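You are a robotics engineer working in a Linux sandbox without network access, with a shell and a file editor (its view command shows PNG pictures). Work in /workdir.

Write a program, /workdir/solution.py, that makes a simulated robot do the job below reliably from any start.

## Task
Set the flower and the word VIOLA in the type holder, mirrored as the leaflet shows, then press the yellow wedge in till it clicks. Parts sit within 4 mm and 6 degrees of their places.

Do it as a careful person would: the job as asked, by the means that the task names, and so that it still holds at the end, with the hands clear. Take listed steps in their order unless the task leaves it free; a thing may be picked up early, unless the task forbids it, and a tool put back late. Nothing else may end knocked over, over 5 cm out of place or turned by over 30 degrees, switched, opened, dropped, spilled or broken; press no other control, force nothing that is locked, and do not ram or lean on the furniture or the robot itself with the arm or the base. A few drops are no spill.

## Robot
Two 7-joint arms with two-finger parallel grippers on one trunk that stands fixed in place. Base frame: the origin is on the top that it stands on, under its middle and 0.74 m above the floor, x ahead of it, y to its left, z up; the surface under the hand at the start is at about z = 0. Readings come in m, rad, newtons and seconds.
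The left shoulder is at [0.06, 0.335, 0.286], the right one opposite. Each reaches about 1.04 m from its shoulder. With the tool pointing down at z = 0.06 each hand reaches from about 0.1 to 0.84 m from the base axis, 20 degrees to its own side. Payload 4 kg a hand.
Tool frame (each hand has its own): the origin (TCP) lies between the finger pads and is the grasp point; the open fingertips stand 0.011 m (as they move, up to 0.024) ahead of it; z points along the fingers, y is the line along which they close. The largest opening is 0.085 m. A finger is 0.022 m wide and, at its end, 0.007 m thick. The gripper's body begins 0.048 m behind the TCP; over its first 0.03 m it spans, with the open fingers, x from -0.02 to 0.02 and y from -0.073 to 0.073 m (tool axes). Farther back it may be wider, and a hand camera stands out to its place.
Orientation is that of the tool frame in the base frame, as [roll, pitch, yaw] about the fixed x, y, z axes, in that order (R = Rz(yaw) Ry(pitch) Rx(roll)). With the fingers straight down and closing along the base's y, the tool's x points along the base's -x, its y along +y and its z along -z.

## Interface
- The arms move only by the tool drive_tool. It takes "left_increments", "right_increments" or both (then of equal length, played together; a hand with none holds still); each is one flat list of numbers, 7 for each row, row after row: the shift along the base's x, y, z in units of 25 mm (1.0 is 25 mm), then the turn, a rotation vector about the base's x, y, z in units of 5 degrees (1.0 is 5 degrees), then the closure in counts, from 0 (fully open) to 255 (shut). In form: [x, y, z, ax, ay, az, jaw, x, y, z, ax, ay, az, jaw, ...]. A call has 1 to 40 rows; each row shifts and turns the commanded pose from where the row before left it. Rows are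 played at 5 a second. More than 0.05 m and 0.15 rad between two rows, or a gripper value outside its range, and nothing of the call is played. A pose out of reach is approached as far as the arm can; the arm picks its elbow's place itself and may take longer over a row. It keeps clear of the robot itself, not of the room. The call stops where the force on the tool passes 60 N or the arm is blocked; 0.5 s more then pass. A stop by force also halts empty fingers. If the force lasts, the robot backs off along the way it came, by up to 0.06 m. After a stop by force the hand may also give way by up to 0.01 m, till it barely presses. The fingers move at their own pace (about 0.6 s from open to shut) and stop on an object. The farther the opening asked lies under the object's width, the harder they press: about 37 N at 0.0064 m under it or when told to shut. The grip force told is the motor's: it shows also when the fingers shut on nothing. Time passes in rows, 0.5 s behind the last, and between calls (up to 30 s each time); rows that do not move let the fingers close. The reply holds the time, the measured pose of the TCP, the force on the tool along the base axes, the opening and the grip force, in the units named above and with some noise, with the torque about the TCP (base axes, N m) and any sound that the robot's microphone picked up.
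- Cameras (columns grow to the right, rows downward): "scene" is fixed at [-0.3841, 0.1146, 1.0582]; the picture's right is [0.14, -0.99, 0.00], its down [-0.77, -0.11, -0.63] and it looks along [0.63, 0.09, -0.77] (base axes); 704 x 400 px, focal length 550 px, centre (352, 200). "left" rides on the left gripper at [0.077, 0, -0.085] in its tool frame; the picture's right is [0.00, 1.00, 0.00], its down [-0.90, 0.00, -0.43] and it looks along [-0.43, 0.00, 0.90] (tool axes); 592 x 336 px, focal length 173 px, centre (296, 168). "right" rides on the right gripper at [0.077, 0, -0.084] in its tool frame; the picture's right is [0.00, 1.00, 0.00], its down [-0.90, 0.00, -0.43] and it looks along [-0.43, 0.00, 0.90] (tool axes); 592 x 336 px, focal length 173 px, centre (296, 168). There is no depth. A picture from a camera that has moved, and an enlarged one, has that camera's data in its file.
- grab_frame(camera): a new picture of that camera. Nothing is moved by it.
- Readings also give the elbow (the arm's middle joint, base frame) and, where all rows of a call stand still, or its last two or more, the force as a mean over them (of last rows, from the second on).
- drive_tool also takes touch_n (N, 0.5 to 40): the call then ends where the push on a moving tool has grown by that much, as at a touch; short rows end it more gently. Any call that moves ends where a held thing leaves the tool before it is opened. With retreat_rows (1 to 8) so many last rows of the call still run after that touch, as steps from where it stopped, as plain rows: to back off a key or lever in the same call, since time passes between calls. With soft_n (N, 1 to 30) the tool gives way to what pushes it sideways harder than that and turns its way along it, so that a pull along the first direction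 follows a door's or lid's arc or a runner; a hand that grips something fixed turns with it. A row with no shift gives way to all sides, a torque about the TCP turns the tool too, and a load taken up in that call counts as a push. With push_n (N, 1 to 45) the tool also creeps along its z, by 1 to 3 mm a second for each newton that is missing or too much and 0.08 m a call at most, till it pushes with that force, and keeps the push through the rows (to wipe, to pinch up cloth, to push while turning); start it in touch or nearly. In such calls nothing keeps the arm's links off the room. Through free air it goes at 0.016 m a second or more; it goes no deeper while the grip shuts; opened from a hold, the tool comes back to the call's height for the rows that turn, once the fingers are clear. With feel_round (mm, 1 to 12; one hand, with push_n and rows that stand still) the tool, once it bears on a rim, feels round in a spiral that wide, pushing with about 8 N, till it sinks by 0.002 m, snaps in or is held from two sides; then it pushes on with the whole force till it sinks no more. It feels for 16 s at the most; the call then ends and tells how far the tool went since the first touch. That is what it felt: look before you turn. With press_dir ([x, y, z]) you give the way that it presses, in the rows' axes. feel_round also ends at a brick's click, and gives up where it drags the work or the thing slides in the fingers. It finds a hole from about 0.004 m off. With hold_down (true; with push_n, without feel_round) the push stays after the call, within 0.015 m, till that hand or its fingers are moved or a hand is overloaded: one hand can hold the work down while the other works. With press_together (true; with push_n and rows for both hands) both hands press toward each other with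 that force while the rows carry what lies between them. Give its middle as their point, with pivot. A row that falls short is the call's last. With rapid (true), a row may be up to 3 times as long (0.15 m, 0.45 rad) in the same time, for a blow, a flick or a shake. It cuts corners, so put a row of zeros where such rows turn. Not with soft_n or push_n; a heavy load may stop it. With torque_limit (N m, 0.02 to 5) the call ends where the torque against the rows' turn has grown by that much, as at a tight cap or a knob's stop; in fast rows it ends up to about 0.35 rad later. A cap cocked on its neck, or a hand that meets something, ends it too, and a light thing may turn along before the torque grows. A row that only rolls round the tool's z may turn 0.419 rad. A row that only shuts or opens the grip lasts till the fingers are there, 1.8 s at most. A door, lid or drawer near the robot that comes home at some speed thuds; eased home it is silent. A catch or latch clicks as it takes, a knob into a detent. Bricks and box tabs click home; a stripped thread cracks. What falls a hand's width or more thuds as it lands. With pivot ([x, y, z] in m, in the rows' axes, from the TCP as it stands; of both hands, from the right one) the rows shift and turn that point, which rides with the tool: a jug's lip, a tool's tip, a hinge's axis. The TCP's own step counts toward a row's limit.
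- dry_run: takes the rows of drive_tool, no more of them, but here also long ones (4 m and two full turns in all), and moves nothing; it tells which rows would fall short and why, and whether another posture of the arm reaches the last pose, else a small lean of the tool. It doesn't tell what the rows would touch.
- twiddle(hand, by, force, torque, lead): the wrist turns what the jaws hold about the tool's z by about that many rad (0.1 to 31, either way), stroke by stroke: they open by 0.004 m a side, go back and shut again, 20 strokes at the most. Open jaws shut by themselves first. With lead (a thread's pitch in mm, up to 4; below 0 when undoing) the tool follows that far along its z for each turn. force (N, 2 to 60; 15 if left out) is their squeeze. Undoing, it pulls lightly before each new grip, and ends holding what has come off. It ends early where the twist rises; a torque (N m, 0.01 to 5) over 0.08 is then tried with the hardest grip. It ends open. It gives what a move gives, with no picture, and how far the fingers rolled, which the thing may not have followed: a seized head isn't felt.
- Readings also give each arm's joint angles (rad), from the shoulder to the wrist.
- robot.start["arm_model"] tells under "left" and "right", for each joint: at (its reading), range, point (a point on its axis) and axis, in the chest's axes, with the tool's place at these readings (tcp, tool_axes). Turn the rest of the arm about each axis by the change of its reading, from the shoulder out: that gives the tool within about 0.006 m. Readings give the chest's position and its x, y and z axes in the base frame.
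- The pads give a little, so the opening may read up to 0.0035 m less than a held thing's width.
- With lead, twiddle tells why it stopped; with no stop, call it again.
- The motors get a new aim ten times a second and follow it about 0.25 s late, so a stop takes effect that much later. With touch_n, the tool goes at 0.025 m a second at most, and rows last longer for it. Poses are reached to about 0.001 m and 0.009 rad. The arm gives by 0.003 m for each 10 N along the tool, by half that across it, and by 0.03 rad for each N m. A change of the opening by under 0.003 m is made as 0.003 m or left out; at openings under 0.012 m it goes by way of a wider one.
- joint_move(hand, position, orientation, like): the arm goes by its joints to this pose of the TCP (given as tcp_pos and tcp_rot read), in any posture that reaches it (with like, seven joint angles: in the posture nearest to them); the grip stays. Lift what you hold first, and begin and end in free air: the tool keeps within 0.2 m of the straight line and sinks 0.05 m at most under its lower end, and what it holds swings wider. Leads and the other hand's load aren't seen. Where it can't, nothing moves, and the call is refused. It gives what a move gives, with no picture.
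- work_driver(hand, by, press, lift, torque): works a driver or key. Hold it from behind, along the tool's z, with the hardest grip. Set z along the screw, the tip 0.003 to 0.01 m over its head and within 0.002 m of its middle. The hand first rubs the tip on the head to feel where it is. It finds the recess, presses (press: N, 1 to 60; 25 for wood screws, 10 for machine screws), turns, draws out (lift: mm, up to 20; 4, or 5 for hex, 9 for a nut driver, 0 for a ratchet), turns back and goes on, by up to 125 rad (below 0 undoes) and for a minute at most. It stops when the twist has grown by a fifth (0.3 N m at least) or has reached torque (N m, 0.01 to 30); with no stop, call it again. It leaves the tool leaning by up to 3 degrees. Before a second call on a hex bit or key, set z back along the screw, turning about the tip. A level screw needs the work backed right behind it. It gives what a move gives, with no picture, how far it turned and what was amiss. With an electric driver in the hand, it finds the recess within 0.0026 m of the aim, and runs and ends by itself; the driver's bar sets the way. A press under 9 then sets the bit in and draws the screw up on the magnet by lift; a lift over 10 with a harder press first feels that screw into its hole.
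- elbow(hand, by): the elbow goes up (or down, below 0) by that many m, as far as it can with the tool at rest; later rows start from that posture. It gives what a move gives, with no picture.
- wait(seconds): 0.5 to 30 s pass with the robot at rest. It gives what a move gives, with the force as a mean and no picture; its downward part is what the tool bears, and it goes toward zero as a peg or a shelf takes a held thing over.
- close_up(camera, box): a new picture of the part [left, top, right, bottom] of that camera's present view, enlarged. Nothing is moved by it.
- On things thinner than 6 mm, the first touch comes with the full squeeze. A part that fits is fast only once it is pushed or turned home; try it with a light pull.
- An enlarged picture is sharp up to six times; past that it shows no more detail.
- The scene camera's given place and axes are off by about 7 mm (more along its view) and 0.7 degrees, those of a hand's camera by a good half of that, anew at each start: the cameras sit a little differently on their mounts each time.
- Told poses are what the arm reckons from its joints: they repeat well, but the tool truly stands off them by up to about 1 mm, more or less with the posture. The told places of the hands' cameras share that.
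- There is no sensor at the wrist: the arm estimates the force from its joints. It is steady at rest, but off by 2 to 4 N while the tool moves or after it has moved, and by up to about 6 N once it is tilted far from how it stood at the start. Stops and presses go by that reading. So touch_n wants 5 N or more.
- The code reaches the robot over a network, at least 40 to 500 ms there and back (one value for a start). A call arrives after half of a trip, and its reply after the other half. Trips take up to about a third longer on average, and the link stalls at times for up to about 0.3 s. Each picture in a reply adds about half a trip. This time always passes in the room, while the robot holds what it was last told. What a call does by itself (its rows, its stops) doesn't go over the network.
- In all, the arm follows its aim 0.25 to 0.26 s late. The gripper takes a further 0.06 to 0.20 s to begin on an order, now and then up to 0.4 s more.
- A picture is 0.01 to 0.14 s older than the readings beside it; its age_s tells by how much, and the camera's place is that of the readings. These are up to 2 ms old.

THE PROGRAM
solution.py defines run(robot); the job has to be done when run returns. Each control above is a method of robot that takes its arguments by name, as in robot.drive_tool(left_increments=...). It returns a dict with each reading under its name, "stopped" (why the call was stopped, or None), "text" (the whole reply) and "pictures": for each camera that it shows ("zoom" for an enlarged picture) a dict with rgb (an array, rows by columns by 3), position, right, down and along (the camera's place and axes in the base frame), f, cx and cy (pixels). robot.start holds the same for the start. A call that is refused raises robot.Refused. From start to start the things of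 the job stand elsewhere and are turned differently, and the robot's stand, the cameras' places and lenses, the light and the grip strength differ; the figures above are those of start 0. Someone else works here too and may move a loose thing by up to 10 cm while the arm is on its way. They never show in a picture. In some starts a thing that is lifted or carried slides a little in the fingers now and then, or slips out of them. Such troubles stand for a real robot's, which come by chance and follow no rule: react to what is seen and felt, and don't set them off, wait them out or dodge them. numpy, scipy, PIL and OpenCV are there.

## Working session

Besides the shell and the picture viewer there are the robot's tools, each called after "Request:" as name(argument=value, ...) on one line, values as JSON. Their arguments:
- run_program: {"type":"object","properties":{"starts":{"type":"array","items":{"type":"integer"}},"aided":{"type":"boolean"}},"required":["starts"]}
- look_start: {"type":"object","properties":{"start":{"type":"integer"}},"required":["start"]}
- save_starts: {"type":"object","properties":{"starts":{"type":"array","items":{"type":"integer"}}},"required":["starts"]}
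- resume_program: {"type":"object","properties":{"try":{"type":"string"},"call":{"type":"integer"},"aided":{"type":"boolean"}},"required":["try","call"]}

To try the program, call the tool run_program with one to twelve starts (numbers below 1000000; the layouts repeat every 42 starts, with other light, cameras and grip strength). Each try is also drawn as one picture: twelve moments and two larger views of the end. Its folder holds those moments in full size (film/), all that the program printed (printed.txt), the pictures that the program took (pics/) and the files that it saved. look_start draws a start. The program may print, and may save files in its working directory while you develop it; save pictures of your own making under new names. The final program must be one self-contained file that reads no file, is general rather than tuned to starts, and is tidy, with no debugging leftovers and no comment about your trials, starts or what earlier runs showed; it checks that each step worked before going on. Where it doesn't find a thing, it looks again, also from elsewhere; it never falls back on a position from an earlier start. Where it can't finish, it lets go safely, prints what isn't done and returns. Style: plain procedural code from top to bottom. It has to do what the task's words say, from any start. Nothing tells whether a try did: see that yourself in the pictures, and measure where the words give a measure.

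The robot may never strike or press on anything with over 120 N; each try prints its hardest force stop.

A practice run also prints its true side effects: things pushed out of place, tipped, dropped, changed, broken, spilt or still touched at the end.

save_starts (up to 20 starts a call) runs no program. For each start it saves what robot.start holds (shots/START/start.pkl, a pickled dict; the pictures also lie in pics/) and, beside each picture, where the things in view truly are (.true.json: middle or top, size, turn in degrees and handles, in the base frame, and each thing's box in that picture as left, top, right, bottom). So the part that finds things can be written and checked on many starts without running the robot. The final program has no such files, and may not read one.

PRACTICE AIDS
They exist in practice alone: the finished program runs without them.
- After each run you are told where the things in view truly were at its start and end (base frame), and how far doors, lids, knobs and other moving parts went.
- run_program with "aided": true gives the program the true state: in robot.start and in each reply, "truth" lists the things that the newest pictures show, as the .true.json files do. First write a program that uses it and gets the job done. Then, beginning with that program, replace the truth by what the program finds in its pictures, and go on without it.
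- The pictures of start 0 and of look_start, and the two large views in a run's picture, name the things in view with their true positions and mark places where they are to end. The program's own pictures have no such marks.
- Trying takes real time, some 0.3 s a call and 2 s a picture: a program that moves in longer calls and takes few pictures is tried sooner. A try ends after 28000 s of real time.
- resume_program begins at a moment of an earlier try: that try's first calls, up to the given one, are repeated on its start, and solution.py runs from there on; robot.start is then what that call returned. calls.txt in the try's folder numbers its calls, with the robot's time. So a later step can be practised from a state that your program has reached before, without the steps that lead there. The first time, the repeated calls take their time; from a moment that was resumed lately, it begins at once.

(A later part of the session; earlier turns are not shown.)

View /workdir/runs/055_start2050/film.png

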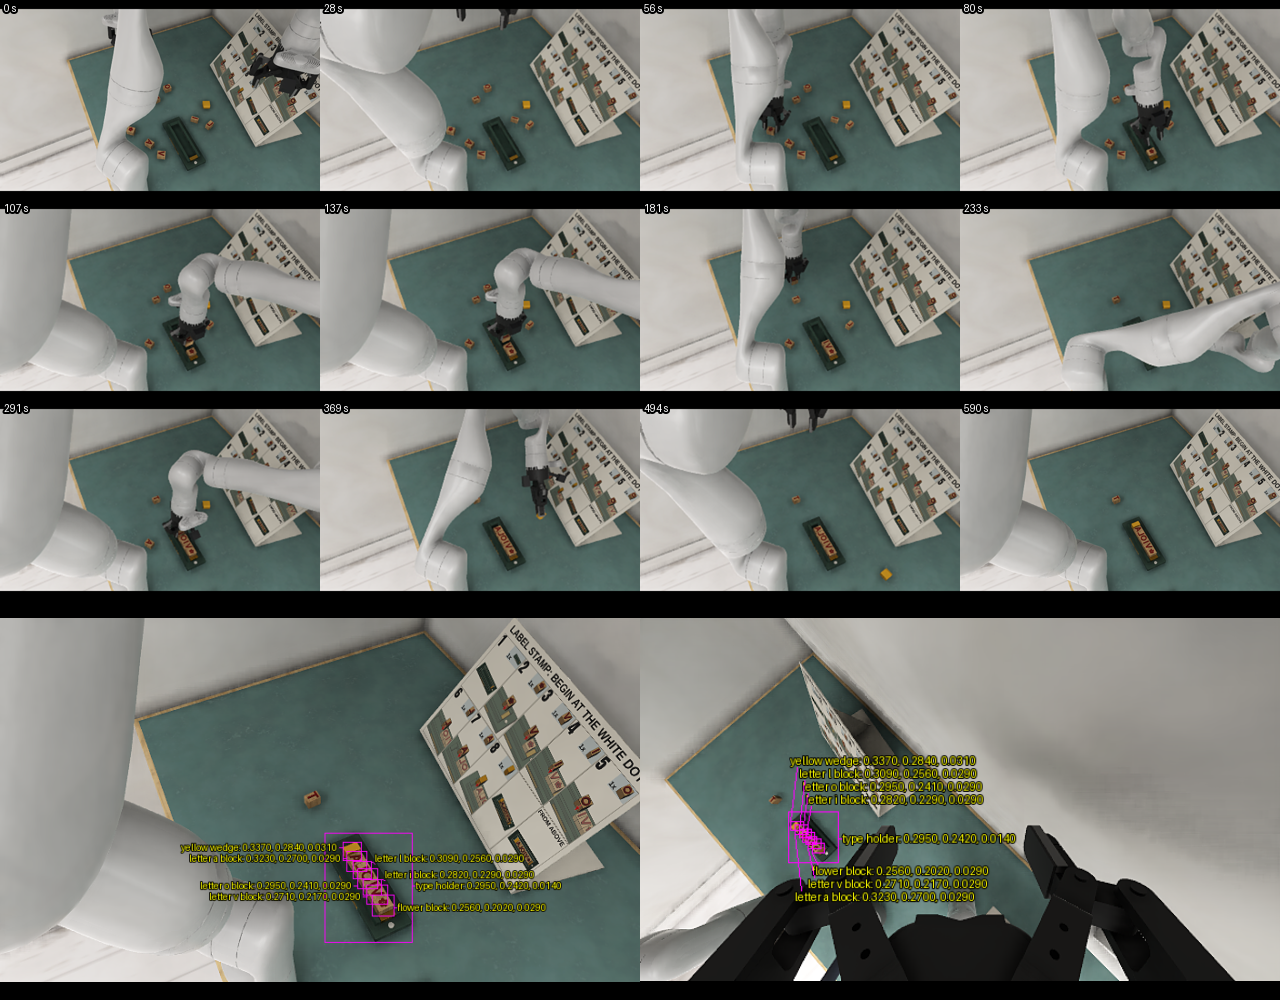

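Request:
run_program(starts=[2052,2053,2054,2055,2056,2057,2058,2059,2060,2061,2062,2063])

```text
start 2052: the program ran to its end; ended at 416 s after 237 calls; force stops 0; side effects: none; picture: runs/056_start2052/film.png
truly, at the start (base frame, m): type holder middle [0.346, -0.053, 0.014], turned -165.0 degrees; flower block middle [0.207, 0.083, 0.013], turned 23.0 degrees; letter v block middle [0.097, 0.117, 0.013], turned 174.0 degrees; letter i block middle [0.251, 0.079, 0.013], turned -3.0 degrees; letter o block middle [0.181, -0.077, 0.013], turned 82.0 degrees; letter l block middle [0.357, -0.171, 0.013], turned -70.0 degrees; letter a block middle [0.163, -0.149, 0.013], turned -92.0 degrees; yellow wedge middle [0.398, 0.146, 0.008], turned -176.0 degrees; leaflet middle [0.629, -0.005, 0.133], turned -89.0 degrees; letter f block middle [0.228, -0.23, 0.013], turned -96.0 degrees; letter t block middle [0.228, 0.19, 0.013], turned -86.0 degrees
truly, at the end (base frame, m): type holder middle [0.346, -0.053, 0.014], turned -165.0 degrees; flower block middle [0.291, -0.067, 0.029], turned -165.0 degrees; letter v block middle [0.312, -0.062, 0.029], turned -165.0 degrees; letter i block middle [0.328, -0.058, 0.029], turned 15.0 degrees; letter o block middle [0.345, -0.053, 0.029], turned 15.0 degrees; letter l block middle [0.365, -0.048, 0.029], turned -166.0 degrees; letter a block middle [0.383, -0.043, 0.029], turned -165.0 degrees; yellow wedge middle [0.403, -0.038, 0.031], turned 16.0 degrees
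The L slipped out of the fingers and is sought again.
The line is set and the wedge has clicked.

start 2053: the program ran to its end; ended at 412 s after 230 calls; force stops 0; side effects: none; picture: runs/056_start2053/film.png
truly, at the start (base frame, m): type holder middle [0.183, -0.04, 0.014], turned -155.0 degrees; flower block middle [0.338, -0.074, 0.013], turned 120.0 degrees; letter v block middle [0.149, 0.1, 0.013], turned -83.0 degrees; letter i block middle [0.234, -0.139, 0.013], turned -95.0 degrees; letter o block middle [0.261, 0.145, 0.013], turned -41.0 degrees; letter l block middle [0.21, -0.268, 0.013], turned -86.0 degrees; letter a block middle [0.292, -0.227, 0.013], turned 62.0 degrees; yellow wedge middle [0.319, 0.11, 0.008], turned 165.0 degrees; leaflet middle [0.584, 0.016, 0.133], turned -96.0 degrees; letter t block middle [0.228, 0.19, 0.013], turned -86.0 degrees; letter f block middle [0.228, -0.23, 0.013], turned -96.0 degrees
truly, at the end (base frame, m): type holder middle [0.183, -0.04, 0.014], turned -155.0 degrees; flower block middle [0.132, -0.063, 0.029], turned -155.0 degrees; letter v block middle [0.152, -0.054, 0.029], turned -155.0 degrees; letter i block middle [0.166, -0.047, 0.029], turned -155.0 degrees; letter o block middle [0.183, -0.04, 0.029], turned 25.0 degrees; letter l block middle [0.201, -0.032, 0.029], turned -155.0 degrees; letter a block middle [0.218, -0.023, 0.029], turned -155.0 degrees; yellow wedge middle [0.237, -0.015, 0.031], turned -155.0 degrees
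The line is set and the wedge has clicked.

start 2054: the program ran to its end; ended at 385 s after 248 calls; force stops 0; side effects: none; picture: runs/056_start2054/film.png
truly, at the start (base frame, m): type holder middle [0.244, 0.022, 0.014], turned -88.0 degrees; flower block middle [0.28, 0.197, 0.013], turned -44.0 degrees; letter v block middle [0.068, 0.14, 0.013], turned 106.0 degrees; letter i block middle [0.4, 0.015, 0.013], turned 127.0 degrees; letter o block middle [0.378, 0.13, 0.013], turned 175.0 degrees; letter l block middle [0.182, -0.128, 0.013], turned -160.0 degrees; letter a block middle [0.286, -0.146, 0.013], turned 116.0 degrees; yellow wedge middle [0.124, 0.005, 0.008], turned 15.0 degrees; leaflet middle [0.561, -0.008, 0.133], turned -82.0 degrees; letter t block middle [0.228, 0.19, 0.013], turned -86.0 degrees; letter f block middle [0.228, -0.23, 0.013], turned -96.0 degrees
truly, at the end (base frame, m): type holder middle [0.244, 0.022, 0.014], turned -88.0 degrees; flower block middle [0.246, -0.034, 0.029], turned -88.0 degrees; letter v block middle [0.246, -0.013, 0.029], turned -88.0 degrees; letter i block middle [0.245, 0.004, 0.029], turned 92.0 degrees; letter o block middle [0.244, 0.021, 0.029], turned 92.0 degrees; letter l block middle [0.244, 0.042, 0.029], turned -88.0 degrees; letter a block middle [0.243, 0.061, 0.029], turned -88.0 degrees; yellow wedge middle [0.242, 0.081, 0.031], turned 92.0 degrees
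The line is set and the wedge has clicked.

start 2055: the program ran to its end; ended at 389 s after 234 calls; force stops 0; side effects: none; picture: runs/056_start2055/film.png
truly, at the start (base frame, m): type holder middle [0.209, 0.082, 0.014], turned -59.0 degrees; flower block middle [0.353, 0.145, 0.013], turned 153.0 degrees; letter v block middle [0.375, 0.207, 0.013], turned -45.0 degrees; letter i block middle [0.052, 0.211, 0.013], turned -112.0 degrees; letter o block middle [0.282, 0.234, 0.013], turned 176.0 degrees; letter l block middle [0.258, -0.215, 0.013], turned -174.0 degrees; letter a block middle [0.394, 0.007, 0.013], turned 127.0 degrees; yellow wedge middle [0.375, 0.082, 0.008], turned -40.0 degrees; leaflet middle [0.603, 0.205, 0.133], turned -84.0 degrees; letter f block middle [0.228, -0.13, 0.013], turned -96.0 degrees; letter t block middle [0.228, 0.29, 0.013], turned -86.0 degrees
truly, at the end (base frame, m): type holder middle [0.209, 0.082, 0.014], turned -59.0 degrees; flower block middle [0.237, 0.033, 0.029], turned -59.0 degrees; letter v block middle [0.227, 0.052, 0.029], turned -59.0 degrees; letter i block middle [0.218, 0.066, 0.029], turned 121.0 degrees; letter o block middle [0.209, 0.081, 0.029], turned 121.0 degrees; letter l block middle [0.199, 0.098, 0.029], turned -59.0 degrees; letter a block middle [0.189, 0.115, 0.029], turned -59.0 degrees; yellow wedge middle [0.178, 0.133, 0.031], turned 121.0 degrees
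The line is set and the wedge has clicked.

start 2056: the program ran to its end; ended at 473 s after 218 calls; force stops 0; side effects: none; picture: runs/056_start2056/film.png
truly, at the start (base frame, m): type holder middle [0.238, -0.12, 0.014], turned -90.0 degrees; flower block middle [0.368, -0.135, 0.013], turned 30.0 degrees; letter v block middle [0.334, -0.068, 0.013], turned -100.0 degrees; letter i block middle [0.407, -0.379, 0.013], turned 119.0 degrees; letter o block middle [0.299, 0.152, 0.013], turned -66.0 degrees; letter l block middle [0.408, 0.021, 0.013], turned -17.0 degrees; letter a block middle [0.167, -0.142, 0.013], turned -111.0 degrees; yellow wedge middle [0.333, -0.206, 0.008], turned -136.0 degrees; leaflet middle [0.56, -0.122, 0.133], turned -86.0 degrees; letter t block middle [0.228, 0.09, 0.013], turned -86.0 degrees; letter f block middle [0.228, -0.33, 0.013], turned -96.0 degrees
truly, at the end (base frame, m): type holder middle [0.238, -0.12, 0.014], turned -90.0 degrees; flower block middle [0.238, -0.176, 0.029], turned -90.0 degrees; letter v block middle [0.238, -0.155, 0.029], turned -90.0 degrees; letter i block middle [0.238, -0.138, 0.029], turned 91.0 degrees; letter o block middle [0.189, -0.121, 0.02], turned 1.0 degrees; letter l block middle [0.408, 0.021, 0.013], turned -17.0 degrees; letter a block middle [0.166, -0.144, 0.013], turned -115.0 degrees; yellow wedge middle [0.333, -0.206, 0.008], turned -136.0 degrees
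The O slipped out of the fingers and is sought again.
Not done, because the O is not to be seen. Still to set: O, L, A, wedge.

start 2057: the program ran to its end; ended at 377 s after 211 calls; force stops 0; side effects: none; picture: runs/056_start2057/film.png
truly, at the start (base frame, m): type holder middle [0.419, -0.028, 0.014], turned 177.0 degrees; flower block middle [0.183, -0.105, 0.013], turned -76.0 degrees; letter v block middle [0.311, 0.217, 0.013], turned 141.0 degrees; letter i block middle [0.263, -0.125, 0.013], turned -56.0 degrees; letter o block middle [0.189, -0.164, 0.013], turned 97.0 degrees; letter l block middle [0.19, 0.005, 0.013], turned 54.0 degrees; letter a block middle [0.269, -0.025, 0.013], turned 118.0 degrees; yellow wedge middle [0.297, 0.086, 0.008], turned -158.0 degrees; letter t block middle [0.228, 0.19, 0.013], turned -86.0 degrees; leaflet middle [0.651, -0.02, 0.133], turned -91.0 degrees; letter f block middle [0.228, -0.23, 0.013], turned -96.0 degrees
truly, at the end (base frame, m): type holder middle [0.419, -0.028, 0.014], turned 177.0 degrees; flower block middle [0.362, -0.025, 0.029], turned 177.0 degrees; letter v block middle [0.384, -0.027, 0.029], turned 177.0 degrees; letter i block middle [0.4, -0.028, 0.029], turned -3.0 degrees; letter o block middle [0.418, -0.029, 0.029], turned 177.0 degrees; letter l block middle [0.438, -0.03, 0.029], turned 177.0 degrees; letter a block middle [0.457, -0.031, 0.029], turned 177.0 degrees; yellow wedge middle [0.478, -0.032, 0.031], turned -3.0 degrees
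The line is set and the wedge has clicked.

start 2058: the program ran to its end; ended at 308 s after 205 calls; force stops 0; side effects: none; picture: runs/056_start2058/film.png
truly, at the start (base frame, m): type holder middle [0.308, 0.234, 0.014], turned -132.0 degrees; flower block middle [0.416, 0.234, 0.013], turned 175.0 degrees; letter v block middle [0.363, 0.163, 0.013], turned 55.0 degrees; letter i block middle [0.286, 0.096, 0.013], turned -150.0 degrees; letter o block middle [0.461, 0.166, 0.013], turned 60.0 degrees; letter l block middle [0.185, 0.266, 0.013], turned 13.0 degrees; letter a block middle [0.21, 0.057, 0.013], turned -108.0 degrees; yellow wedge middle [0.374, 0.421, 0.008], turned -67.0 degrees; leaflet middle [0.567, 0.051, 0.133], turned -140.0 degrees; letter t block middle [0.437, 0.398, 0.013], turned -131.0 degrees; letter f block middle [0.14, 0.1, 0.013], turned -141.0 degrees
truly, at the end (base frame, m): type holder middle [0.308, 0.234, 0.014], turned -132.0 degrees; flower block middle [0.27, 0.192, 0.029], turned -132.0 degrees; letter v block middle [0.285, 0.208, 0.029], turned -132.0 degrees; letter i block middle [0.296, 0.22, 0.029], turned -132.0 degrees; letter o block middle [0.308, 0.233, 0.029], turned 48.0 degrees; letter l block middle [0.321, 0.249, 0.029], turned -132.0 degrees; letter a block middle [0.334, 0.263, 0.029], turned -132.0 degrees; yellow wedge middle [0.348, 0.278, 0.031], turned 48.0 degrees
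The line is set and the wedge has clicked.

start 2059: the program ran to its end; ended at 371 s after 236 calls; force stops 0; side effects: none; picture: runs/056_start2059/film.png
truly, at the start (base frame, m): type holder middle [0.293, 0.128, 0.014], turned 37.0 degrees; flower block middle [0.359, 0.335, 0.013], turned 13.0 degrees; letter v block middle [0.2, 0.324, 0.013], turned 129.0 degrees; letter i block middle [0.317, 0.368, 0.013], turned -40.0 degrees; letter o block middle [0.383, 0.252, 0.013], turned 35.0 degrees; letter l block middle [0.239, 0.232, 0.013], turned -123.0 degrees; letter a block middle [0.083, 0.142, 0.013], turned -68.0 degrees; leaflet middle [0.604, 0.063, 0.133], turned -129.0 degrees; letter t block middle [0.437, 0.398, 0.013], turned -131.0 degrees; letter f block middle [0.14, 0.1, 0.013], turned -141.0 degrees
truly, at the end (base frame, m): type holder middle [0.293, 0.128, 0.014], turned 37.0 degrees; flower block middle [0.338, 0.161, 0.029], turned 36.0 degrees; letter v block middle [0.321, 0.148, 0.029], turned 36.0 degrees; letter i block middle [0.308, 0.138, 0.029], turned -144.0 degrees; letter o block middle [0.294, 0.128, 0.029], turned 36.0 degrees; letter l block middle [0.278, 0.116, 0.029], turned 36.0 degrees; letter a block middle [0.262, 0.105, 0.029], turned 36.0 degrees; yellow wedge middle [0.245, 0.093, 0.031], turned -144.0 degrees
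The line is set and the wedge has clicked.

start 2060: the program ran to its end; ended at 395 s after 228 calls; force stops 0; side effects: none; picture: runs/056_start2060/film.png
truly, at the start (base frame, m): type holder middle [0.153, -0.058, 0.014], turned -92.0 degrees; flower block middle [0.378, -0.002, 0.013], turned -21.0 degrees; letter v block middle [0.257, 0.09, 0.013], turned -11.0 degrees; letter i block middle [0.086, -0.249, 0.013], turned 154.0 degrees; letter o block middle [0.239, -0.258, 0.013], turned -34.0 degrees; letter l block middle [0.157, -0.379, 0.013], turned -145.0 degrees; letter a block middle [0.289, -0.061, 0.013], turned -156.0 degrees; yellow wedge middle [0.238, -0.176, 0.008], turned 0.0 degrees; leaflet middle [0.546, -0.091, 0.133], turned -84.0 degrees; letter f block middle [0.178, -0.28, 0.013], turned -96.0 degrees
truly, at the end (base frame, m): type holder middle [0.153, -0.058, 0.014], turned -92.0 degrees; flower block middle [0.15, -0.115, 0.029], turned -92.0 degrees; letter v block middle [0.151, -0.093, 0.029], turned -92.0 degrees; letter i block middle [0.152, -0.077, 0.029], turned 88.0 degrees; letter o block middle [0.153, -0.059, 0.029], turned -92.0 degrees; letter l block middle [0.154, -0.039, 0.029], turned -92.0 degrees; letter a block middle [0.154, -0.02, 0.029], turned -92.0 degrees; yellow wedge middle [0.155, 0.001, 0.031], turned -92.0 degrees
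The line is set and the wedge has clicked.

start 2061: the program ran to its end; ended at 407 s after 243 calls; force stops 0; side effects: none; picture: runs/056_start2061/film.png
truly, at the start (base frame, m): type holder middle [0.14, 0.035, 0.014], turned -89.0 degrees; flower block middle [0.181, 0.292, 0.013], turned -130.0 degrees; letter v block middle [0.243, 0.071, 0.013], turned 16.0 degrees; letter i block middle [0.23, 0.001, 0.013], turned -117.0 degrees; letter o block middle [0.367, 0.179, 0.013], turned -47.0 degrees; letter l block middle [0.272, -0.189, 0.013], turned 74.0 degrees; letter a block middle [0.163, -0.108, 0.013], turned 92.0 degrees; yellow wedge middle [0.38, 0.118, 0.008], turned -131.0 degrees; leaflet middle [0.548, -0.03, 0.133], turned -85.0 degrees; letter f block middle [0.228, -0.23, 0.013], turned -96.0 degrees; letter t block middle [0.228, 0.19, 0.013], turned -86.0 degrees
truly, at the end (base frame, m): type holder middle [0.14, 0.035, 0.014], turned -89.0 degrees; flower block middle [0.141, -0.022, 0.029], turned -89.0 degrees; letter v block middle [0.141, 0.0, 0.029], turned -89.0 degrees; letter i block middle [0.14, 0.016, 0.029], turned -89.0 degrees; letter o block middle [0.14, 0.034, 0.029], turned -89.0 degrees; letter l block middle [0.14, 0.054, 0.029], turned -89.0 degrees; letter a block middle [0.14, 0.073, 0.029], turned -89.0 degrees; yellow wedge middle [0.139, 0.094, 0.031], turned 92.0 degrees
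The line is set and the wedge has clicked.

start 2062: the program ran to its end; ended at 390 s after 261 calls; force stops 0; side effects: none; picture: runs/056_start2062/film.png
truly, at the start (base frame, m): type holder middle [0.19, 0.112, 0.014], turned -96.0 degrees; flower block middle [0.089, 0.121, 0.013], turned -172.0 degrees; letter v block middle [0.35, 0.345, 0.013], turned -35.0 degrees; letter i block middle [0.372, 0.182, 0.013], turned -156.0 degrees; letter o block middle [0.197, 0.272, 0.013], turned 76.0 degrees; letter l block middle [0.302, 0.158, 0.013], turned -27.0 degrees; letter a block middle [0.317, 0.252, 0.013], turned 160.0 degrees; yellow wedge middle [0.092, -0.019, 0.008], turned -1.0 degrees; leaflet middle [0.529, 0.087, 0.133], turned -94.0 degrees; letter f block middle [0.178, -0.08, 0.013], turned -96.0 degrees
truly, at the end (base frame, m): type holder middle [0.19, 0.112, 0.014], turned -96.0 degrees; flower block middle [0.184, 0.056, 0.029], turned -96.0 degrees; letter v block middle [0.186, 0.078, 0.029], turned -96.0 degrees; letter i block middle [0.188, 0.094, 0.029], turned -96.0 degrees; letter o block middle [0.19, 0.112, 0.029], turned 84.0 degrees; letter l block middle [0.192, 0.132, 0.029], turned -96.0 degrees; letter a block middle [0.194, 0.151, 0.029], turned -96.0 degrees; yellow wedge middle [0.196, 0.171, 0.031], turned -96.0 degrees
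The flower slipped out of the fingers and is sought again.
The V slipped out of the fingers and is sought again.
The line is set and the wedge has clicked.

start 2063: the program ran to its end; ended at 424 s after 222 calls; force stops 0; side effects: none; picture: runs/056_start2063/film.png
truly, at the start (base frame, m): type holder middle [0.32, -0.164, 0.014], turned -180.0 degrees; flower block middle [0.202, -0.022, 0.013], turned -30.0 degrees; letter v block middle [0.194, 0.203, 0.013], turned 4.0 degrees; letter i block middle [0.373, -0.254, 0.013], turned 153.0 degrees; letter o block middle [0.281, -0.002, 0.013], turned -54.0 degrees; letter l block middle [0.256, 0.089, 0.013], turned 79.0 degrees; letter a block middle [0.323, -0.254, 0.013], turned 82.0 degrees; yellow wedge middle [0.079, -0.107, 0.008], turned 145.0 degrees; leaflet middle [0.574, -0.102, 0.133], turned -91.0 degrees; letter t block middle [0.178, 0.14, 0.013], turned -86.0 degrees; letter f block middle [0.178, -0.28, 0.013], turned -96.0 degrees
truly, at the end (base frame, m): type holder middle [0.32, -0.164, 0.014], turned -180.0 degrees; flower block middle [0.264, -0.164, 0.029], turned -180.0 degrees; letter v block middle [0.285, -0.164, 0.029], turned -180.0 degrees; letter i block middle [0.302, -0.163, 0.029], turned -180.0 degrees; letter o block middle [0.319, -0.164, 0.029], turned 0.0 degrees; letter l block middle [0.339, -0.164, 0.029], turned -180.0 degrees; letter a block middle [0.359, -0.164, 0.029], turned 180.0 degrees; yellow wedge middle [0.379, -0.164, 0.031], turned 180.0 degrees
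The O slipped out of the fingers and is sought again.
The line is set and the wedge has clicked.
```

```bash
cd /workdir; ls runs/056_start2056 runs/056_start2056/pics | head -100; cat runs/056_start2056/printed.txt; cat src/g_search*
```

```text
runs/056_start2056:
calls.txt
film
film.png
pics
printed.txt
solution.py

runs/056_start2056/pics:
000_left.json
000_left.png
000_right.json
000_right.png
000_scene.json
000_scene.png
009_zoom.json
009_zoom.png
011_left.json
011_left.png
013_left.json
013_left.png
014_zoom.json
014_zoom.png
016_right.json
016_right.png
018_right.json
018_right.png
019_zoom.json
019_zoom.png
021_zoom.json
021_zoom.png
022_zoom.json
022_zoom.png
023_zoom.json
023_zoom.png
024_zoom.json
024_zoom.png
026_zoom.json
026_zoom.png
027_zoom.json
027_zoom.png
028_zoom.json
028_zoom.png
029_zoom.json
029_zoom.png
031_zoom.json
031_zoom.png
032_zoom.json
032_zoom.png
040_zoom.json
040_zoom.png
052_zoom.json
052_zoom.png
054_zoom.json
054_zoom.png
064_zoom.json
064_zoom.png
068_zoom.json
068_zoom.png
078_zoom.json
078_zoom.png
079_zoom.json
079_zoom.png
089_zoom.json
089_zoom.png
098_zoom.json
098_zoom.png
108_zoom.json
108_zoom.png
109_zoom.json
109_zoom.png
118_zoom.json
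118_zoom.png
126_zoom.json
126_zoom.png
134_left.json
134_left.png
135_zoom.json
135_zoom.png
139_left.json
139_left.png
140_zoom.json
140_zoom.png
141_zoom.json
141_zoom.png
142_zoom.json
142_zoom.png
143_zoom.json
143_zoom.png
144_zoom.json
144_zoom.png
148_right.json
148_right.png
149_zoom.json
149_zoom.png
150_zoom.json
150_zoom.png
151_zoom.json
151_zoom.png
152_zoom.json
The O slipped out of the fingers and is sought again.
Not done, because the O is not to be seen. Still to set: O, L, A, wedge.
# ---------------------------------------------------------------- finding the parts

def resting_turns():
    """The ways to lie on the table: upright, on each of the four sides, upside down."""
    return [about(axis, angle * DEG) for axis, angle in ((0, 0), (1, -90), (0, 90), (0, 180), (1, 90), (0, -90))]


def resting_point(view, pixel):
    """Where the middle of a part seen at this pixel lies: on the table, in the channel, on its rim or on the line."""
    points = np.array([on_plane(view, pixel, height * MM * UP) for height in (13, 29, 40, 55)])
    below = holder_solids() + [part_solid(name, JOB.holder @ slot_of(name)) for name in JOB.set]
    return points[np.append(gaps_to(below, points[:3]) > 4 * MM, True).argmax()]


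def on_holder(point):
    """Whether a part with its middle at this point lies too high to be on the table."""
    return point[2] > 20 * MM


def strangers(view):
    """Where a picture shows wood or yellow that no known part accounts for: (point, whether yellow)."""
    size, seen = view.pose[2, 3] / view.f, materials(view)
    known = cv2.dilate(sketch_known(np.zeros(seen.shape, np.uint8), view), disc(int(4 * MM / size) + 1))
    rest = cv2.morphologyEx(np.uint8(np.isin(seen, WARM) & (known == 0)), cv2.MORPH_OPEN, disc(int(3 * MM / size)))
    _, labels, stats, middles = cv2.connectedComponentsWithStats(rest)
    beside_table = labels[cv2.dilate(bare_table(view), disc(int(5 * MM / size) + 3)) > 0]
    found = []
    for label in 1 + np.argsort(-stats[1:, cv2.CC_STAT_AREA]):
        blob = labels == label
        depth = cv2.distanceTransform(np.uint8(blob), cv2.DIST_L2, 3)
        core = np.argwhere(depth >= 0.7 * depth.max())[:, ::-1]
        pixel = core[np.linalg.norm(core - middles[label], axis=1).argmin()] + 0.5
        point = resting_point(view, pixel)
        slant = view.f / np.linalg.norm([*(pixel - view.centre), view.f])
        area = blob.sum() * pixel_size(view, point) ** 2 * slant / MM ** 2
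        border = -0.01 if np.isin(seen[blob], (RED, YELLOW)).mean() > 0.1 else 0.02
        in_room = on_map(JOB.to_edge, point) > border and on_map(JOB.to_tall, point) > -0.025
        thick = depth.max() * pixel_size(view, point) > 4 * MM
        sized = pixel_size(view, point) > 0 and 120 < area < 5000
        if sized and in_room and (thick if on_holder(point) else label in beside_table):
            found.append((point, np.mean(seen[blob] == YELLOW) > 0.4))
    return found


def identify(view, point, yellow):
    """Note which part lies at a point of a close picture, if any does.

    Only a block that has gone missing can lie on its side or face, so that is tried last and for those
    alone. What lies on the holder may be askew in any way; it is taken for the part that is to be set next.
    """
    blocks, turns = [name for name in WIDTHS if name not in JOB.set], resting_turns()
    if on_holder(point):
        name = LINE[len(JOB.set)]
        if yellow == (name == 'wedge'):
            JOB.places.setdefault(name, pose_of(JOB.holder[:3, :3], point))
        return
    upright = [(name, turns[0]) for name in blocks]
    fallen = [(name, turn) for name in blocks if name in LINE and name not in JOB.places for turn in turns[1:]]
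    fits, share = [], 0
    for kinds in [[('wedge', turn) for turn in turns[:4]]] if yellow else [upright, fallen]:
        if kinds and share < 0.72:
            fits.append(recognise(view, point, kinds))
            _, name, pose = max(fits, key=lambda fit: fit[0])
            share = agreement(view, name, pose) - (spill(view, pose) if yellow else 0)
    apart_from_others = gaps_to(obstacles(name), pose[None, :3, 3]) > 1 * MM
    near_enough = apart(JOB.holder, pose)[0] < apart(JOB.holder, JOB.places.get(name, pose))[0] + 0.15
    if share > (0.7 if yellow or turns_needed(pose) else 0.55) and apart_from_others and near_enough:
        JOB.places[name] = pose


def identify_round(view, middle, radius):
    """Note all unknown parts that a close picture shows round a point."""
    tried = []
    for _ in range(8):
        fresh = [(point, yellow) for point, yellow in strangers(view) if np.linalg.norm(point - middle) < radius
                 and all(np.linalg.norm(point - old) > 8 * MM for old in tried)]
        if not fresh:
            return
        tried.append(fresh[0][0])
        identify(view, *fresh[0])


def identify_on_line(view, name):
    """Note a part that has fallen on top of the blocks already set, if a close picture shows it there."""
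    kinds = [(name, turn) for turn in resting_turns()]
    tops = [apply(JOB.holder @ slot_of(other), (HALF[other] + RELIEF) * UP)[0] for other in JOB.set]
    fits = [recognise(view, top + 12 * MM * UP, kinds, top[2]) for top in tops]
    score, _, pose = max(fits, key=lambda fit: fit[0], default=(0, name, None))
    if score > 500 * MM ** 2 and agreement(view, name, pose) > 0.4:
        JOB.places[name] = pose


def scan(view, wanted=lambda point: True):
    """Look closely at each thing in a wide picture that is not yet accounted for."""
    for point, _ in strangers(view):
        if wanted(point) and apart(JOB.holder, pose_of(position=point))[0] < 0.7:
            identify_round(look_at(view.hand, point, 0.14), point, 0.04)


def lookouts():
    """Take the hands to one lookout after the other, and give a wide picture from each."""
    for posture, hand in product(LOOKOUTS, HANDS):
        if park(other_hand(hand)) and travel(hand, posture):
            yield look(hand)


def survey():
    """Calibrate the cameras, map the room, and find the holder and the parts."""
    for hand in HANDS:
        rise(hand, 0.36)
    views = []
    for hand in HANDS + HANDS:
        park(hand)
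    for hand in HANDS:
        calibrated = calibrate(hand)
        views.append(look(hand))
        if not travel(hand, LOOKOUTS[0]) or not (calibrated or calibrate(hand)):
            raise Trouble(f'the {hand} camera cannot be calibrated')
        views.append(look(hand))
        learn_tint(views[-1])
    map_room(views)
    views = views[1::2]
    if not any(find_holder(view) for view in views) and not any(find_holder(view) for view in lookouts()):
        raise Trouble('the type holder is not to be seen')
    for view in views:
        if apart(view.tool, tool_pose(view.hand))[0] < 0.01:
            scan(view, lambda point: on_map(JOB.to_tall, point) > 0 and (view.hand == 'right' or point[1] > 0))


def search(name, hand):
    """Find a part whose place is not known: from where the hand is, then from the lookouts."""
    if name not in JOB.places and hand:
        scan(look(hand))
    views = lookouts()
    while name not in JOB.places:
        view = next(views, None)
        if view is None:
            raise Trouble(f'the {name} is not to be seen')
        find_holder(view)
        identify_on_line(look_at(view.hand, JOB.holder[:3, 3], 0.3), name)
        scan(view)
```

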